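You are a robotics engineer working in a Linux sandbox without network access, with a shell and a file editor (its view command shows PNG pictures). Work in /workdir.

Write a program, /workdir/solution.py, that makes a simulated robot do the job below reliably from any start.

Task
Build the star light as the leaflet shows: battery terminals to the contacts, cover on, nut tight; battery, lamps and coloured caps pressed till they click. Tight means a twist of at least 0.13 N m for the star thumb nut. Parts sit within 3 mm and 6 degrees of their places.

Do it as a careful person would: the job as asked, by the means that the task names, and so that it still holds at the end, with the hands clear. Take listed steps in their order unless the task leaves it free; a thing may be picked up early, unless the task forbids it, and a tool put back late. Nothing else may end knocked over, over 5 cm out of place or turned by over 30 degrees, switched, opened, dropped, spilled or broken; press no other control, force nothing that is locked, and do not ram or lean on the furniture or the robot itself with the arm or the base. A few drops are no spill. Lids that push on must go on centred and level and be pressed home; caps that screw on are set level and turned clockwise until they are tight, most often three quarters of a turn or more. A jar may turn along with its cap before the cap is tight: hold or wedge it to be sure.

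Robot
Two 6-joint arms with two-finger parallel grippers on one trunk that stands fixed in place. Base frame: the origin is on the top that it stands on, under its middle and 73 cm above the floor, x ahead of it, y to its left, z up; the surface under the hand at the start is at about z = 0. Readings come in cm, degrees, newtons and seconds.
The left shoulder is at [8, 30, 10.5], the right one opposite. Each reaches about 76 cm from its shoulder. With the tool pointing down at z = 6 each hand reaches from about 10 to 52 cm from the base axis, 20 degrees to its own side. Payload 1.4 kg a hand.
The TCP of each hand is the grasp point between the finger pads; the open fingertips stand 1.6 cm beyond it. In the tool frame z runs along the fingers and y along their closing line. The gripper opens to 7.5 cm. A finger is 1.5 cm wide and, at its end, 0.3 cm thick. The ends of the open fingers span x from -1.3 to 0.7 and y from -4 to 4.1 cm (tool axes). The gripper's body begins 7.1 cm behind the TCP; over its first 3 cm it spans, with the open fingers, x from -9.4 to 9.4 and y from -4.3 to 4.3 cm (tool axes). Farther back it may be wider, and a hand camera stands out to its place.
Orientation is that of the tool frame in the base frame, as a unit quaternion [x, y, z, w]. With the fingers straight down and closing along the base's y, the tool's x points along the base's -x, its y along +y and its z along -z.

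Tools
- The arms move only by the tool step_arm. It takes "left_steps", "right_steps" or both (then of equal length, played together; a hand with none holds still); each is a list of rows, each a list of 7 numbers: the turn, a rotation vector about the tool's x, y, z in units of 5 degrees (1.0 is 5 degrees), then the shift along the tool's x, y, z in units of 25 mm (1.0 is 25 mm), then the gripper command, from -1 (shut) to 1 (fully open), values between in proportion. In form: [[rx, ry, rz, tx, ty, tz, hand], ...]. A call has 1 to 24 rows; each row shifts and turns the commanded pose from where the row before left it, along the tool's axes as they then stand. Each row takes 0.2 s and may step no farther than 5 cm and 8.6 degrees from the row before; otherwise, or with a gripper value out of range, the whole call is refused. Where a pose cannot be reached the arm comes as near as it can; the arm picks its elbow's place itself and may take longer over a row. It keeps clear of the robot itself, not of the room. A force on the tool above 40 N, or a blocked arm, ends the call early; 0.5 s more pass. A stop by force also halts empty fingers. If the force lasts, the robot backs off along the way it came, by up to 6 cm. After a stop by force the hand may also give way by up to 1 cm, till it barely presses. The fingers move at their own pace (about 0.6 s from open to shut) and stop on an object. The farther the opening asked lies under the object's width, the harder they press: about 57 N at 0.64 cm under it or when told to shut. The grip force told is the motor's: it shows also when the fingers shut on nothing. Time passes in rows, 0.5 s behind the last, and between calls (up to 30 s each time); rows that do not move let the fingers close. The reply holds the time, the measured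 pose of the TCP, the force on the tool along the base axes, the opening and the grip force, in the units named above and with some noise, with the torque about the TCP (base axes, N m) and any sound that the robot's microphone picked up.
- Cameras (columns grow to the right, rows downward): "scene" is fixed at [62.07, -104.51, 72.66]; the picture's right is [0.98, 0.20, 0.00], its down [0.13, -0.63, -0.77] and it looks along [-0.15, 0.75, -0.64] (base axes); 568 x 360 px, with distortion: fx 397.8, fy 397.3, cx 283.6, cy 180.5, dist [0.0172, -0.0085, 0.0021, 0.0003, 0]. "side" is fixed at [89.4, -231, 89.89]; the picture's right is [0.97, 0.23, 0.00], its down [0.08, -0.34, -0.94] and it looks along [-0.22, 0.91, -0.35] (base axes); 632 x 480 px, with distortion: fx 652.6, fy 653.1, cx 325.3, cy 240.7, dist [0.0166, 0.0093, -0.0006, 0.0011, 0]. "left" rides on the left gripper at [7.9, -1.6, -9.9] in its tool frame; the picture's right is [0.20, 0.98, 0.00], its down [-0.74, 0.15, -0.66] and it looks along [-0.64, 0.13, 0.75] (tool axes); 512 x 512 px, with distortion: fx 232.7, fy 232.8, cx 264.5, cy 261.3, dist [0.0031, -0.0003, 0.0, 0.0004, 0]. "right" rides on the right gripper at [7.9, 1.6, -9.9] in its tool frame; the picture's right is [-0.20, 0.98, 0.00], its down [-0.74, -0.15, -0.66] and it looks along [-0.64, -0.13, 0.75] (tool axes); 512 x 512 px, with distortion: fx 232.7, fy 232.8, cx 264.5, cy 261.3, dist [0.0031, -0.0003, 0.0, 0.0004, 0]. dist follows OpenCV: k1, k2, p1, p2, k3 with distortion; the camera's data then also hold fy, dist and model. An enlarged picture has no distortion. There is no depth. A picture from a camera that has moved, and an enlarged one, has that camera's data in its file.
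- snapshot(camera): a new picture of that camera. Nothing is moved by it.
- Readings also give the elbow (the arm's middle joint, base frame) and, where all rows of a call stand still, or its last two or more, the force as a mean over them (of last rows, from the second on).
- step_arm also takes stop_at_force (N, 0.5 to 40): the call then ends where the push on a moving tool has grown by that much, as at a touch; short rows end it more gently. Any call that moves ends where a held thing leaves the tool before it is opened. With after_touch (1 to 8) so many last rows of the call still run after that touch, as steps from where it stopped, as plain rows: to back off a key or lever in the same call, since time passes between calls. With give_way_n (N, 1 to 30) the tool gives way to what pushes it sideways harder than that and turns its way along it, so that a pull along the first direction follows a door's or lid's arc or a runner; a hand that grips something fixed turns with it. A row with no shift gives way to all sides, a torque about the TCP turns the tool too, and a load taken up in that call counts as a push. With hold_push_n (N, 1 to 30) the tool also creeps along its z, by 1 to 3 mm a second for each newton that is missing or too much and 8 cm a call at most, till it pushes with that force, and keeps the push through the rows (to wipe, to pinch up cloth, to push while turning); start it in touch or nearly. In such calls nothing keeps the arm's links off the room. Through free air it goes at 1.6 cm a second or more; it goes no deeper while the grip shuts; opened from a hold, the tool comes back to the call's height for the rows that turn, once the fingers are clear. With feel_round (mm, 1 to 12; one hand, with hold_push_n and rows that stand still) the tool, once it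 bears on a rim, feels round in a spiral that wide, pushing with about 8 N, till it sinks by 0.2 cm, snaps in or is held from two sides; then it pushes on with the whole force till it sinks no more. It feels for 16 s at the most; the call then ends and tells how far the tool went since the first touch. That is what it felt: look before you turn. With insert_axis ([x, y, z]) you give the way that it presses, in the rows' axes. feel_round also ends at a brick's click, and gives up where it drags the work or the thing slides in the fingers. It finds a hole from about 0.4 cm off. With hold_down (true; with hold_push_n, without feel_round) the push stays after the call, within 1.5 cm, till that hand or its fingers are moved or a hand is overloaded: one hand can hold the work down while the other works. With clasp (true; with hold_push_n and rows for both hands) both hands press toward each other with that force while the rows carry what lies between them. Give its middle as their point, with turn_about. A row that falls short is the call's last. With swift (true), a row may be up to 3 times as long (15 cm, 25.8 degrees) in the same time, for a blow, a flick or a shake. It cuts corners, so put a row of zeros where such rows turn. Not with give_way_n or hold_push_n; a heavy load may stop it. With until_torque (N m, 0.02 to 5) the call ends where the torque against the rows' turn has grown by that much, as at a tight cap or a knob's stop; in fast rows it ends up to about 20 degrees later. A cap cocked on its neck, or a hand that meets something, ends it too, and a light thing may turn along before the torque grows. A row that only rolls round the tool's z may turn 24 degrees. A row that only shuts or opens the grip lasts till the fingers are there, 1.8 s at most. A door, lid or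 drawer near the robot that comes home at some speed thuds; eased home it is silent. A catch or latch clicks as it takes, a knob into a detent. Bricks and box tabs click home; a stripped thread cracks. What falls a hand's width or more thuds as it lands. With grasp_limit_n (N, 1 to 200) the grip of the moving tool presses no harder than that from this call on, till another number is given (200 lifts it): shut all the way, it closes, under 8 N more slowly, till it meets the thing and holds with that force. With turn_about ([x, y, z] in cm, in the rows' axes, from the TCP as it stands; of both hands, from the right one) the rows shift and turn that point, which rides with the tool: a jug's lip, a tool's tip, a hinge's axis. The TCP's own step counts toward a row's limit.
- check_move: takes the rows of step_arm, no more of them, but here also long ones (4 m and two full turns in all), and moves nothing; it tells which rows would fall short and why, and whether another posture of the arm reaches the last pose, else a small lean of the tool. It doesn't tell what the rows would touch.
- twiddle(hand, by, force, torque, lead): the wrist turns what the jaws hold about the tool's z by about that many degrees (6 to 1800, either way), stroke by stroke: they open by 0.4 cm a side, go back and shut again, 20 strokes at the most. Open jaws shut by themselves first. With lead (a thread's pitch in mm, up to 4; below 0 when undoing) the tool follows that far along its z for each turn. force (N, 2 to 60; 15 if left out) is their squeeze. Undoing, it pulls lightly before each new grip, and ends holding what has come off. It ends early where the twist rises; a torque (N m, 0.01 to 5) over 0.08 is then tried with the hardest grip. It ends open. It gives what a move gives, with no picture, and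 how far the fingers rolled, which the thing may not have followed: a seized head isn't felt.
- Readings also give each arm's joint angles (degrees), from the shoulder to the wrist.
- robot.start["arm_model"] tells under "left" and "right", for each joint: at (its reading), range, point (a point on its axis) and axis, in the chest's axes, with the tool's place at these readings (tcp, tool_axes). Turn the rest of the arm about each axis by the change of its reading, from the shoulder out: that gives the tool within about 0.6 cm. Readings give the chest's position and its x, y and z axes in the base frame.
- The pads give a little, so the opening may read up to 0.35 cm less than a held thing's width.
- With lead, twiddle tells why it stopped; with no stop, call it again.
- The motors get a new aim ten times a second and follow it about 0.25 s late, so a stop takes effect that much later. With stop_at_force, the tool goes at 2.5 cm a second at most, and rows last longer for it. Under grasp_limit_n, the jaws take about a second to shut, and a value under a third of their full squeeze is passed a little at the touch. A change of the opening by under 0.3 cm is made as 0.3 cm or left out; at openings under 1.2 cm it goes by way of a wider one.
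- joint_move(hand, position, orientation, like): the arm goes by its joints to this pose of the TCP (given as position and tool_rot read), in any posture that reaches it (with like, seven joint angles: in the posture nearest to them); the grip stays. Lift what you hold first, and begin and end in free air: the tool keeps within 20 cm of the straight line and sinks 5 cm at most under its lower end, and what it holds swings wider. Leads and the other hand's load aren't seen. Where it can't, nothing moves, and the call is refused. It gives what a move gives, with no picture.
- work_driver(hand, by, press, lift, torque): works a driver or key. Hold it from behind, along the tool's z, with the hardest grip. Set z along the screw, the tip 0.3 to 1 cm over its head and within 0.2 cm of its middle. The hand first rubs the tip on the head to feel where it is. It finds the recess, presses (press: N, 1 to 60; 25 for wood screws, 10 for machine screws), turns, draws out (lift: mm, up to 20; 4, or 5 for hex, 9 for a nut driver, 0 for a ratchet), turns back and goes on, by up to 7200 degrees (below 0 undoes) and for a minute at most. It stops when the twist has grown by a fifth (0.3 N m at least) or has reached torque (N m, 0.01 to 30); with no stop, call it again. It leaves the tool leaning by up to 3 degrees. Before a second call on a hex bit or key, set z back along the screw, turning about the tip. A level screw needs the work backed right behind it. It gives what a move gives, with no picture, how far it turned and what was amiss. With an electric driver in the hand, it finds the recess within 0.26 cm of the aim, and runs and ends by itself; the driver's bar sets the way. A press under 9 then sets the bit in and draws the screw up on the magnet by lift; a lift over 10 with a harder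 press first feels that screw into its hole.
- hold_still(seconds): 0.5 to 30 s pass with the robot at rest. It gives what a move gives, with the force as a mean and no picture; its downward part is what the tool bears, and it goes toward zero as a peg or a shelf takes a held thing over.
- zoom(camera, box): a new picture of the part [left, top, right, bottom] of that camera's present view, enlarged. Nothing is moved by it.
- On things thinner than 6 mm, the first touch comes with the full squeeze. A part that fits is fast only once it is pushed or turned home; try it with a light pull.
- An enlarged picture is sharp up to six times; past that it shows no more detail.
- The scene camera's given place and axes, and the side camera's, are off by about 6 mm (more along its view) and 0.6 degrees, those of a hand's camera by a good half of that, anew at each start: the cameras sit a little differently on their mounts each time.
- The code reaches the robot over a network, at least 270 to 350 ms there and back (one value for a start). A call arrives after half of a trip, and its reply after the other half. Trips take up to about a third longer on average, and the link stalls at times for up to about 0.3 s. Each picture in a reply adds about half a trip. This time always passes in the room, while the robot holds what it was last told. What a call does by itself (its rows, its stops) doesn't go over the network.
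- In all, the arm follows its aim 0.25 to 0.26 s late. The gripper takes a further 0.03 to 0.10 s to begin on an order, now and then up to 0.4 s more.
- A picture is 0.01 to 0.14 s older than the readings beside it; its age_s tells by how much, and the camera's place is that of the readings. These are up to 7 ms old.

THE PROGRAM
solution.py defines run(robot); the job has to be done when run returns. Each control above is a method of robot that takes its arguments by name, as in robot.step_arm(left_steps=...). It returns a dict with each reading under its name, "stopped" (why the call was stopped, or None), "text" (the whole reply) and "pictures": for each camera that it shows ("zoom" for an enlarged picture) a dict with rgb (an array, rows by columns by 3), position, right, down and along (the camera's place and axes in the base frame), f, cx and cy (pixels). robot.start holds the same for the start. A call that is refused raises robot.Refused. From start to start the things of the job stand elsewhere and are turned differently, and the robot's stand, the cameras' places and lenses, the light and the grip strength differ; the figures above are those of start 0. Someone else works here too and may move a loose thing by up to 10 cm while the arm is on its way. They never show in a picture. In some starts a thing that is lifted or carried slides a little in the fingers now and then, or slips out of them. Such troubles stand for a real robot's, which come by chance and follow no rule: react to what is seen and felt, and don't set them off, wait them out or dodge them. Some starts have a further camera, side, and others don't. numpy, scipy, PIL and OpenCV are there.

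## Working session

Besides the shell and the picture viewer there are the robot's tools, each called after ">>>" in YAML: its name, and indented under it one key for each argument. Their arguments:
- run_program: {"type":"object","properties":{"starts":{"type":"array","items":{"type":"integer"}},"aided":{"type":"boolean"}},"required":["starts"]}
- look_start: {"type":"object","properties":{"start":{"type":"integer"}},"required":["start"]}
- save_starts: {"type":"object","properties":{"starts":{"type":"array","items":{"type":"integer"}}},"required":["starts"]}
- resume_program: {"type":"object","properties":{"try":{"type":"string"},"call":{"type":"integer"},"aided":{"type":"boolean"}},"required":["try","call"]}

Start 0 reads:
clock: 0.0
left_position: [39.91, 29.66, 13.31]
left_tool_rot: [-0.004, 1.0, -0.004, 0.003]
left_ft_force: [-1.3, -0.6, 0.3]
left_torque: [0.0, -0.03, 0.02]
left_grip_width: 7.5
left_grasp_force: 0.1
left_joint angles: [0.3, 24.9, 0.0, 72.2, 82.5, 89.5, 0.6]
left_elbow: [19.09, 29.88, 34.4]
right_position: [19.02, -52.38, 13.23]
right_tool_rot: [0.005, 1.0, 0.001, -0.004]
right_ft_force: [0.3, -0.1, 0.5]
right_torque: [-0.01, 0.01, -0.02]
right_grip_width: 7.5
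right_grasp_force: 0.0
right_joint angles: [-52.0, 2.9, 0.0, 100.0, 77.5, 90.3, -51.4]
right_elbow: [8.12, -32.6, 36.89]
chest position: [0.0, 0.02, 10.52]
chest axes: [[1.0, 0.0, 0.0], [0.0, 1.0, 0.0], [0.0, 0.0, 1.0]]
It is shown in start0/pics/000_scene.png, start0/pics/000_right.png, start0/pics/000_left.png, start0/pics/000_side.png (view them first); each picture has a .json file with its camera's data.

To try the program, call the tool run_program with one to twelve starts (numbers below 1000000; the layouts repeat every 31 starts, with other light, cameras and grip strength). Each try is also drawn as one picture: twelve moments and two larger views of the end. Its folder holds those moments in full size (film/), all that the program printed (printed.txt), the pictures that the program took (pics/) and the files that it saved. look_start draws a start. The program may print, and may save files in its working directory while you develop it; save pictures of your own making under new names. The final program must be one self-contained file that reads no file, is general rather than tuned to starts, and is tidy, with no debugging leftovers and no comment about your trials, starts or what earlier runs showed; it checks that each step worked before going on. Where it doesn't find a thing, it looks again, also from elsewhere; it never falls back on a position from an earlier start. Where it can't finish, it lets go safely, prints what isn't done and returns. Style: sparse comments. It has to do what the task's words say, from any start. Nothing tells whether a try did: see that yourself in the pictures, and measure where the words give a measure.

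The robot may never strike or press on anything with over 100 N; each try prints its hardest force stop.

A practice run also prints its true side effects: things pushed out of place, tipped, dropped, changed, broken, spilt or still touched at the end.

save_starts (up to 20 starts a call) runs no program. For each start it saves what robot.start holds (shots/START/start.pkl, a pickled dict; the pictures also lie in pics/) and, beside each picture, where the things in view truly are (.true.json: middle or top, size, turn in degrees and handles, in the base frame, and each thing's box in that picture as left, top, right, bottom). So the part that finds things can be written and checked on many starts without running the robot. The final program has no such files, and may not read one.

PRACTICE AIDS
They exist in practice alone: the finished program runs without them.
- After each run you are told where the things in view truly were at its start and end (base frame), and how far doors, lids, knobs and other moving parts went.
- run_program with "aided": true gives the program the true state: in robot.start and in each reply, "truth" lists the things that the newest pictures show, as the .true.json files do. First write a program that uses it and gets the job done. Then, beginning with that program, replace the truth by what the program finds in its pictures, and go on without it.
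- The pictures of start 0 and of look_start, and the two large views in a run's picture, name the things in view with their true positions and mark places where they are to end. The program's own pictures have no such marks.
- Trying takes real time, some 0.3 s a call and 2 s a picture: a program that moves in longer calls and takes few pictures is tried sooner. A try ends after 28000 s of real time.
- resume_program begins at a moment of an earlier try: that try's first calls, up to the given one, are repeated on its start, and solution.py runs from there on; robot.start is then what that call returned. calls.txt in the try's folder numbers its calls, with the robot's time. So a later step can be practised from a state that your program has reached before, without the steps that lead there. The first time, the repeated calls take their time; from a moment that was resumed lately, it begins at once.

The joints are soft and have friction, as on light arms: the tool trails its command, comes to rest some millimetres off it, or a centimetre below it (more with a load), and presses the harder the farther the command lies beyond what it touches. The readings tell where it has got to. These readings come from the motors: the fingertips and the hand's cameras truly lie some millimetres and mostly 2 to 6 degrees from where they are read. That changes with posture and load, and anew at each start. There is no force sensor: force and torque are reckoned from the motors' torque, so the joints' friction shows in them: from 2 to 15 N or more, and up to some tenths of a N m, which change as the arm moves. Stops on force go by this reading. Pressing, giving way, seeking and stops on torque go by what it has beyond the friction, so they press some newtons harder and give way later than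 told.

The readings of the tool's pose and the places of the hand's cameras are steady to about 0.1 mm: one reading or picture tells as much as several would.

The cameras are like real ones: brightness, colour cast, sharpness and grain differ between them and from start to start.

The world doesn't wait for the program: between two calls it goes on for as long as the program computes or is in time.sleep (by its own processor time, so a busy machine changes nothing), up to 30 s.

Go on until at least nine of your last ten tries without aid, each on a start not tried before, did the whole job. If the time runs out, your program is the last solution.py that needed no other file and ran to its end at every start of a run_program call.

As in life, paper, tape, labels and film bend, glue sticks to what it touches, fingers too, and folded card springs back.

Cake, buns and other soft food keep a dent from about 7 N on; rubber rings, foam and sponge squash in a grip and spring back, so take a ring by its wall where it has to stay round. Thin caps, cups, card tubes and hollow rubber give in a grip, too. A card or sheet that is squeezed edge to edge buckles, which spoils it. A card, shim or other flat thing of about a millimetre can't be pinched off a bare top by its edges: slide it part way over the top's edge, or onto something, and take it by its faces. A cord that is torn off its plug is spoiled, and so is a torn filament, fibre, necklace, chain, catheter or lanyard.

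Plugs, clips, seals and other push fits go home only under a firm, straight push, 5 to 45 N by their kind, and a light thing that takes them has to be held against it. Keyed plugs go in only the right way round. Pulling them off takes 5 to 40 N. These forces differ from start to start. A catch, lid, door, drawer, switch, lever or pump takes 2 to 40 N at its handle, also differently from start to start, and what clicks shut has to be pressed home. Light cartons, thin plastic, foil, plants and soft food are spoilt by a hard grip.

```bash
cd /workdir; ls -laR . | head -50; cat start0/pics/*.json; nproc; free -g; python3 -c "import cv2, scipy, numpy; print(cv2.__version__, scipy.__version__, numpy.__version__)"; pip list 2>/dev/null
```

```text
.:
total 16
drwxr-xr-x  4 agent agent 4096 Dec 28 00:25 .
drwxr-xr-x 22 root  root  4096 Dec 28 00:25 ..
drwxr-xr-x  2 agent agent 4096 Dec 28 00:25 pics
drwxr-xr-x  3 agent agent 4096 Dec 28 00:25 start0

./pics:
total 8
drwxr-xr-x 2 agent agent 4096 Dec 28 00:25 .
drwxr-xr-x 4 agent agent 4096 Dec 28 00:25 ..

./start0:
total 12
drwxr-xr-x 3 agent agent 4096 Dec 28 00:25 .
drwxr-xr-x 4 agent agent 4096 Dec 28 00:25 ..
drwxr-xr-x 2 agent agent 4096 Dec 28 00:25 pics

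./start0/pics:
total 1576
drwxr-xr-x 2 agent agent   4096 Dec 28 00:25 .
drwxr-xr-x 3 agent agent   4096 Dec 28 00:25 ..
-rw-r--r-- 1 agent agent    270 Jan  1  1970 000_left.json
-rw-r--r-- 1 agent agent 396283 Jan  1  1970 000_left.png
-rw-r--r-- 1 agent agent    271 Jan  1  1970 000_right.json
-rw-r--r-- 1 agent agent 334724 Jan  1  1970 000_right.png
-rw-r--r-- 1 agent agent    274 Jan  1  1970 000_scene.json
-rw-r--r-- 1 agent agent 375598 Jan  1  1970 000_scene.png
-rw-r--r-- 1 agent agent    270 Jan  1  1970 000_side.json
-rw-r--r-- 1 agent agent 478306 Jan  1  1970 000_side.png
{"position": [32.04, 28.06, 23.17], "right": [-0.2087, 0.9779, -0.0095], "down": [0.7324, 0.1628, 0.6611], "along": [0.648, 0.1311, -0.7502], "f": 232.7, "cx": 264.5, "cy": 261.3, "fy": 232.8, "dist": [0.0031, -0.0003, 0.0, 0.0004, 0], "model": "radial", "age_s": 0.024}{"position": [11.16, -50.61, 23.23], "right": [0.214, 0.9769, 0.0014], "down": [0.7417, -0.1635, 0.6504], "along": [0.6357, -0.1381, -0.7595], "f": 232.7, "cx": 264.5, "cy": 261.3, "fy": 232.8, "dist": [0.0031, -0.0003, 0.0, 0.0004, 0], "model": "radial", "age_s": 0.035}{"position": [62.07, -104.51, 72.66], "right": [0.9803, 0.1974, 0.0], "down": [0.1263, -0.6272, -0.7686], "along": [-0.1517, 0.7534, -0.6398], "f": 397.8, "cx": 283.6, "cy": 180.5, "fy": 397.3, "dist": [0.0172, -0.0085, 0.0021, 0.0003, 0], "model": "radial", "age_s": 0.052}{"position": [89.4, -231.0, 89.89], "right": [0.9722, 0.2341, 0.0], "down": [0.0815, -0.3383, -0.9375], "along": [-0.2195, 0.9115, -0.348], "f": 652.6, "cx": 325.3, "cy": 240.7, "fy": 653.1, "dist": [0.0166, 0.0093, -0.0006, 0.0011, 0], "model": "radial", "age_s": 0.04}2
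               total        used        free      shared  buff/cache   available
Mem:               3           0           3           0           0           3
Swap:              0           0           0
4.12.0 1.16.1 2.3.5
```

View /workdir/start0/pics/000_scene.png

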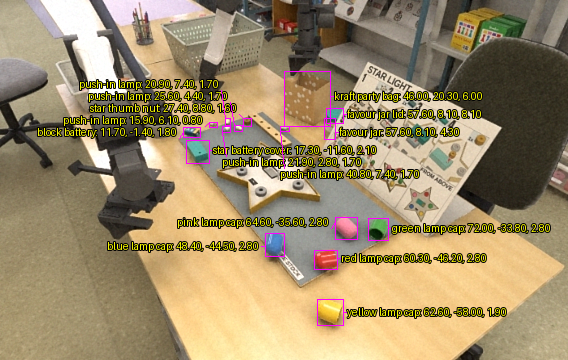

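View /workdir/start0/pics/000_right.png

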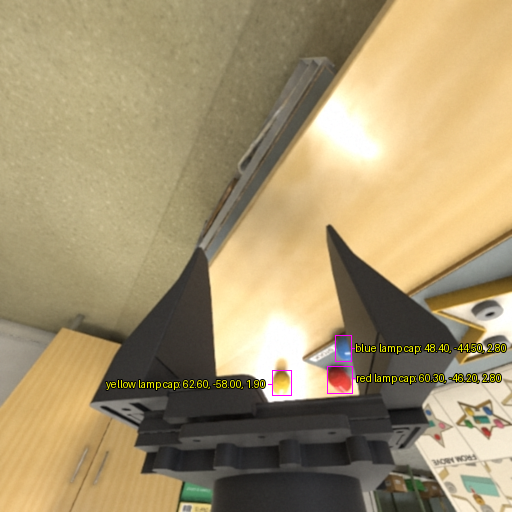

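View /workdir/start0/pics/000_left.png

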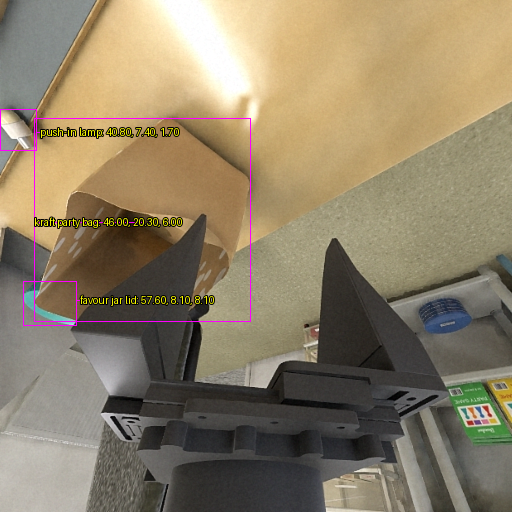

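View /workdir/start0/pics/000_side.png

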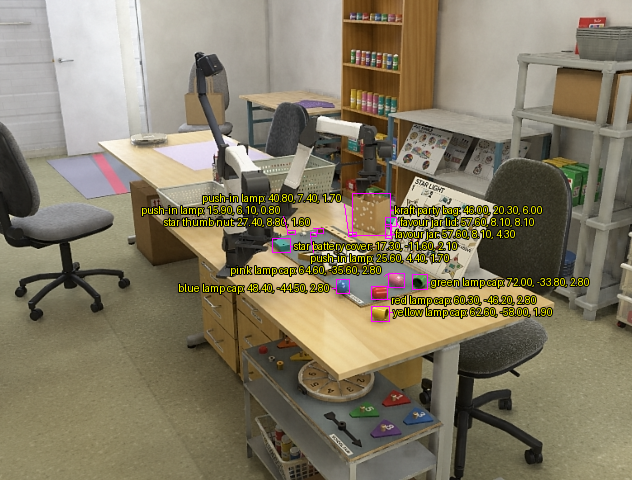

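>>> save_starts:
  starts: [0,1,2,3,4,5,6,7,8,9,10,11,12,13,14,15,16,17,18,19]

```text
shots/0: start.pkl, pics/000_scene.true.json, pics/000_right.true.json, pics/000_left.true.json, pics/000_side.true.json
shots/1: start.pkl, pics/000_scene.true.json, pics/000_right.true.json, pics/000_left.true.json, pics/000_side.true.json
shots/2: start.pkl, pics/000_scene.true.json, pics/000_right.true.json, pics/000_left.true.json, pics/000_side.true.json
shots/3: start.pkl, pics/000_scene.true.json, pics/000_right.true.json, pics/000_left.true.json, pics/000_side.true.json
shots/4: start.pkl, pics/000_scene.true.json, pics/000_right.true.json, pics/000_left.true.json, pics/000_side.true.json
start 5: the simulator could not run this start; take another
shots/6: start.pkl, pics/000_scene.true.json, pics/000_right.true.json, pics/000_left.true.json, pics/000_side.true.json
shots/7: start.pkl, pics/000_scene.true.json, pics/000_right.true.json, pics/000_left.true.json, pics/000_side.true.json
shots/8: start.pkl, pics/000_scene.true.json, pics/000_right.true.json, pics/000_left.true.json, pics/000_side.true.json
shots/9: start.pkl, pics/000_scene.true.json, pics/000_right.true.json, pics/000_left.true.json, pics/000_side.true.json
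shots/10: start.pkl, pics/000_scene.true.json, pics/000_right.true.json, pics/000_left.true.json, pics/000_side.true.json
shots/11: start.pkl, pics/000_scene.true.json, pics/000_right.true.json, pics/000_left.true.json, pics/000_side.true.json
shots/12: start.pkl, pics/000_scene.true.json, pics/000_right.true.json, pics/000_left.true.json, pics/000_side.true.json
shots/13: start.pkl, pics/000_scene.true.json, pics/000_right.true.json, pics/000_left.true.json, pics/000_side.true.json
shots/14: start.pkl, pics/000_scene.true.json, pics/000_right.true.json, pics/000_left.true.json, pics/000_side.true.json
shots/15: start.pkl, pics/000_scene.true.json, pics/000_right.true.json, pics/000_left.true.json, pics/000_side.true.json
shots/16: start.pkl, pics/000_scene.true.json, pics/000_right.true.json, pics/000_left.true.json, pics/000_side.true.json
shots/17: start.pkl, pics/000_scene.true.json, pics/000_right.true.json, pics/000_left.true.json, pics/000_side.true.json
shots/18: start.pkl, pics/000_scene.true.json, pics/000_right.true.json, pics/000_left.true.json, pics/000_side.true.json
shots/19: start.pkl, pics/000_scene.true.json, pics/000_right.true.json, pics/000_left.true.json, pics/000_side.true.json
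```

```bash
cd /workdir; ls shots/0 shots/0/pics; cat shots/0/pics/000_scene.true.json; python3 -c "
import pickle
d=pickle.load(open('shots/0/start.pkl','rb'))
for k,v in d.items():
    if k!='pictures': print(k,v)
for k,v in d['pictures'].items():
    print(k,{a:(b if a!='rgb' else b.shape) for a,b in v.items()})
"
```

```text
shots/0:
pics
start.pkl

shots/0/pics:
000_left.json
000_left.png
000_left.true.json
000_right.json
000_right.png
000_right.true.json
000_scene.json
000_scene.png
000_scene.true.json
000_side.json
000_side.png
000_side.true.json
{"time_s": 0.0, "things": [{"name": "star battery cover", "centre": [17.3, -11.6, 2.1], "size": [8.0, 4.0, 2.3], "yaw": -49.0, "tilt": 0, "foot_top_z": [0.9, 3.2], "box": [186, 140, 209, 163]}, {"name": "block battery", "centre": [11.7, -1.4, 1.8], "size": [4.8, 2.6, 1.7], "yaw": 172.0, "tilt": 0, "foot_top_z": [0.9, 2.6], "box": [183, 127, 200, 137]}, {"name": "star thumb nut", "centre": [27.4, 8.8, 1.6], "size": [2.4, 2.4, 1.4], "yaw": 165.0, "tilt": 0, "foot_top_z": [0.9, 2.3], "box": [243, 118, 251, 126]}, {"name": "push-in lamp", "centre": [25.6, 4.4, 1.7], "size": [1.6, 1.6, 3.0], "yaw": -118.0, "tilt": 90, "foot_top_z": [0.7, 2.6], "box": [234, 125, 242, 131]}, {"name": "red lamp cap", "centre": [60.3, -46.2, 2.8], "size": [3.9, 3.7, 4.6], "yaw": -68.0, "tilt": 90, "foot_top_z": [0.9, 4.6], "box": [314, 250, 337, 269]}, {"name": "push-in lamp", "centre": [20.9, 7.4, 1.7], "size": [1.6, 1.6, 3.0], "yaw": -173.0, "tilt": 90, "foot_top_z": [0.7, 2.6], "box": [225, 118, 230, 125]}, {"name": "green lamp cap", "centre": [72.0, -33.8, 2.8], "size": [3.9, 3.7, 4.6], "yaw": 165.0, "tilt": 90, "foot_top_z": [0.9, 4.6], "box": [368, 218, 388, 240]}, {"name": "push-in lamp", "centre": [15.9, 6.1, 0.8], "size": [1.6, 1.6, 3.0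], "yaw": -105.0, "tilt": 90, "foot_top_z": [-0.3, 1.9], "box": [209, 122, 217, 127]}, {"name": "yellow lamp cap", "centre": [62.6, -58.0, 1.9], "size": [3.9, 3.7, 4.6], "yaw": 76.0, "tilt": 90, "foot_top_z": [-0.8, 4.5], "box": [317, 299, 343, 325]}, {"name": "push-in lamp", "centre": [21.9, 2.8, 1.7], "size": [1.6, 1.6, 3.0], "yaw": -26.0, "tilt": 90, "foot_top_z": [0.7, 2.6], "box": [222, 126, 230, 132]}, {"name": "blue lamp cap", "centre": [48.4, -44.5, 2.8], "size": [3.9, 3.7, 4.6], "yaw": 5.0, "tilt": 90, "foot_top_z": [0.9, 4.6], "box": [265, 233, 284, 256]}, {"name": "push-in lamp", "centre": [40.8, 7.4, 1.7], "size": [1.6, 1.6, 3.0], "yaw": 104.0, "tilt": 90, "foot_top_z": [0.7, 2.6], "box": [280, 126, 289, 131]}, {"name": "pink lamp cap", "centre": [64.6, -35.6, 2.8], "size": [3.9, 3.7, 4.6], "yaw": 45.0, "tilt": 90, "foot_top_z": [0.9, 4.6], "box": [335, 217, 357, 239]}, {"name": "kraft party bag", "centre": [46.0, 20.3, 6.0], "corners": [[42.2, 27.4, 9.8], [38.3, 20.0, 6.6], [49.3, 13.1, 13.2], [53.9, 20.9, 0.6]], "top_z": 13.5, "box": [284, 71, 330, 126]}, {"name": "favour jar lid", "centre": [57.6, 8.1, 8.1], "size": [7.1, 7.1, 1.4], "yaw": 135.0, "tilt": 0, "foot_top_z": [7.4, 8.8], "box": [326, 108, 343, 123]}, {"name": "favour jar", "centre": [57.6, 8.1, 4.3], "size": [7.2, 7.1, 8.5], "yaw": 135.0, "tilt": 0, "foot_top_z": [0.0, 8.5], "box": [324, 118, 335, 139]}]}stopped None
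text clock: 0.0
left_position: [39.91, 29.66, 13.31]
left_tool_rot: [-0.004, 1.0, -0.004, 0.003]
left_ft_force: [-1.3, -0.6, 0.3]
left_torque: [0.0, -0.03, 0.02]
left_grip_width: 7.5
left_grasp_force: 0.1
left_joint angles: [0.3, 24.9, 0.0, 72.2, 82.5, 89.5, 0.6]
left_elbow: [19.09, 29.88, 34.4]
right_position: [19.02, -52.38, 13.23]
right_tool_rot: [0.005, 1.0, 0.001, -0.004]
right_ft_force: [0.3, -0.1, 0.5]
right_torque: [-0.01, 0.01, -0.02]
right_grip_width: 7.5
right_grasp_force: 0.0
right_joint angles: [-52.0, 2.9, 0.0, 100.0, 77.5, 90.3, -51.4]
right_elbow: [8.12, -32.6, 36.89]
chest position: [0.0, 0.02, 10.52]
chest axes: [[1.0, 0.0, 0.0], [0.0, 1.0, 0.0], [0.0, 0.0, 1.0]]
clock 0.0
left_position [39.91, 29.66, 13.31]
left_tool_rot [-0.004, 1.0, -0.004, 0.003]
left_ft_force [-1.3, -0.6, 0.3]
left_torque [0.0, -0.03, 0.02]
left_grip_width 7.5
left_grasp_force 0.1
left_joint angles [0.3, 24.9, 0.0, 72.2, 82.5, 89.5, 0.6]
left_elbow [19.09, 29.88, 34.4]
right_position [19.02, -52.38, 13.23]
right_tool_rot [0.005, 1.0, 0.001, -0.004]
right_ft_force [0.3, -0.1, 0.5]
right_torque [-0.01, 0.01, -0.02]
right_grip_width 7.5
right_grasp_force 0.0
right_joint angles [-52.0, 2.9, 0.0, 100.0, 77.5, 90.3, -51.4]
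right_elbow [8.12, -32.6, 36.89]
chest position [0.0, 0.02, 10.52]
chest axes [[1.0, 0.0, 0.0], [0.0, 1.0, 0.0], [0.0, 0.0, 1.0]]
arm_model {'left': {'at': [0.27, 24.91, 0.0, 72.2, 82.54, 89.52, 0.64], 'range': [[-148.0, 173.0], [-88.0, 118.0], [0.0, 0.0], [2.0, 175.0], [-88.0, 88.0], [2.0, 178.0], [-118.0, 118.0]], 'point': [[6.0, 30.0, -4.09], [8.0, 29.99, 0.0], [8.0, 29.99, 0.0], [19.12, 29.94, 23.95], [44.17, 29.82, 26.87], [48.17, 29.8, 19.49], [44.24, 29.79, 15.94]], 'axis': [[0.0, 0.0, -1.0], [0.0046, 1.0, 0.0], [0.0, 0.0, 0.0], [0.0046, 1.0, 0.0], [0.0046, 1.0, 0.0], [1.0, -0.0046, 0.0061], [-0.0061, 0.0085, 0.9999]], 'slides': [False, False, False, False, False, False, False], 'tcp': [39.92, 29.65, 2.81], 'tool_axes': [[-1.0, -0.0066, -0.006], [-0.0066, 0.9999, -0.0085], [0.0061, -0.0085, -0.9999]]}, 'right': {'at': [-51.98, 2.93, 0.0, 100.05, 77.47, 90.33, -51.36], 'range': [[-148.0, 173.0], [-88.0, 118.0], [0.0, 0.0], [2.0, 175.0], [-88.0, 88.0], [2.0, 178.0], [-118.0, 118.0]], 'point': [[6.0, -30.0, -4.09], [7.23, -31.57, 0.0], [7.23, -31.57, 0.0], [8.07, -32.64, 26.37], [23.6, -52.51, 26.71], [26.0, -55.58, 19.28], [23.53, -52.45, 15.78]], 'axis': [[0.0, 0.0, 1.0], [0.7878, 0.6159, 0.0], [0.0, 0.0, 0.0], [0.7878, 0.6159, 0.0], [0.7878, 0.6159, 0.0], [-0.6159, 0.7878, 0.0079], [-0.0094, 0.0027, -1.0]], 'slides': [False, False, False, False, False, False, False], 'tcp': [19.01, -52.37, 2.73], 'tool_axes': [[-0.9999, 0.0107, 0.0094], [0.0108, 0.9999, 0.0026], [-0.0094, 0.0027, -1.0]]}}
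scene {'position': array([  62.07, -104.51,   72.66]), 'right': array([0.9803, 0.1974, 0.    ]), 'down': array([ 0.1263, -0.6272, -0.7686]), 'along': array([-0.1517,  0.7534, -0.6398]), 'f': 397.8, 'cx': 283.6, 'cy': 180.5, 'fy': 397.3, 'dist': array([ 0.0172, -0.0085,  0.0021,  0.0003,  0.    ]), 'model': 'radial', 'age_s': 0.052, 'rgb': (360, 568, 3)}
right {'position': array([ 11.16, -50.61,  23.23]), 'right': array([0.214 , 0.9769, 0.0014]), 'down': array([ 0.7417, -0.1635,  0.6504]), 'along': array([ 0.6357, -0.1381, -0.7595]), 'f': 232.7, 'cx': 264.5, 'cy': 261.3, 'fy': 232.8, 'dist': array([ 0.0031, -0.0003,  0.    ,  0.0004,  0.    ]), 'model': 'radial', 'age_s': 0.035, 'rgb': (512, 512, 3)}
left {'position': array([32.04, 28.06, 23.17]), 'right': array([-0.2087,  0.9779, -0.0095]), 'down': array([0.7324, 0.1628, 0.6611]), 'along': array([ 0.648 ,  0.1311, -0.7502]), 'f': 232.7, 'cx': 264.5, 'cy': 261.3, 'fy': 232.8, 'dist': array([ 0.0031, -0.0003,  0.    ,  0.0004,  0.    ]), 'model': 'radial', 'age_s': 0.024, 'rgb': (512, 512, 3)}
side {'position': array([  89.4 , -231.  ,   89.89]), 'right': array([0.9722, 0.2341, 0.    ]), 'down': array([ 0.0815, -0.3383, -0.9375]), 'along': array([-0.2195,  0.9115, -0.348 ]), 'f': 652.6, 'cx': 325.3, 'cy': 240.7, 'fy': 653.1, 'dist': array([ 0.0166,  0.0093, -0.0006,  0.0011,  0.    ]), 'model': 'radial', 'age_s': 0.04, 'rgb': (480, 632, 3)}
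```

>>> save_starts:
  starts: [20,21,22,23,24,25,26,27,28,29,30,36]

```text
shots/20: start.pkl, pics/000_scene.true.json, pics/000_right.true.json, pics/000_left.true.json, pics/000_side.true.json
shots/21: start.pkl, pics/000_scene.true.json, pics/000_right.true.json, pics/000_left.true.json, pics/000_side.true.json
shots/22: start.pkl, pics/000_scene.true.json, pics/000_right.true.json, pics/000_left.true.json, pics/000_side.true.json
shots/23: start.pkl, pics/000_scene.true.json, pics/000_right.true.json, pics/000_left.true.json, pics/000_side.true.json
shots/24: start.pkl, pics/000_scene.true.json, pics/000_right.true.json, pics/000_left.true.json, pics/000_side.true.json
shots/25: start.pkl, pics/000_scene.true.json, pics/000_right.true.json, pics/000_left.true.json, pics/000_side.true.json
shots/26: start.pkl, pics/000_scene.true.json, pics/000_right.true.json, pics/000_left.true.json, pics/000_side.true.json
shots/27: start.pkl, pics/000_scene.true.json, pics/000_right.true.json, pics/000_left.true.json, pics/000_side.true.json
shots/28: start.pkl, pics/000_scene.true.json, pics/000_right.true.json, pics/000_left.true.json, pics/000_side.true.json
shots/29: start.pkl, pics/000_scene.true.json, pics/000_right.true.json, pics/000_left.true.json, pics/000_side.true.json
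shots/30: start.pkl, pics/000_scene.true.json, pics/000_right.true.json, pics/000_left.true.json, pics/000_side.true.json
start 36: the simulator could not run this start; take another
```

```bash
cd /workdir; mkdir -p view; cat > mont.py <<'E'
import sys, cv2, numpy as np
def mont(ims, cols, out, labels=None, scale=1):
    ims=[cv2.resize(i,None,fx=scale,fy=scale,interpolation=cv2.INTER_CUBIC if scale>1 else cv2.INTER_AREA) if scale!=1 else i for i in ims]
    h=max(i.shape[0] for i in ims); w=max(i.shape[1] for i in ims)
    rows=(len(ims)+cols-1)//cols
    M=np.zeros((rows*h,cols*w,3),np.uint8)
    for k,i in enumerate(ims):
        r,c=divmod(k,cols); M[r*h:r*h+i.shape[0],c*w:c*w+i.shape[1]]=i
        if labels: cv2.putText(M,str(labels[k]),(c*w+4,r*h+18),0,0.6,(0,0,255),2)
    cv2.imwrite(out,M)
if __name__=='__main__':
    out=sys.argv[1]; cols=int(sys.argv[2]); sc=float(sys.argv[3]); fs=sys.argv[4:]
    mont([cv2.imread(f) for f in fs],cols,out,[f.split('/')[-1][:-4] if 'shots' not in f else f.split('/')[1] for f in fs],sc)
E
python3 mont.py view/a.png 3 1 shots/{0,1,2,3,4,6,7,8,9}/pics/000_scene.png
python3 mont.py view/b.png 3 1 shots/{10,11,12,13,14,15,16,17,18}/pics/000_scene.png
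python3 mont.py view/c.png 3 1 shots/{19,20,21,22,23,24,25,26,27,28,29,30}/pics/000_scene.png
```

```text
(no output)
```

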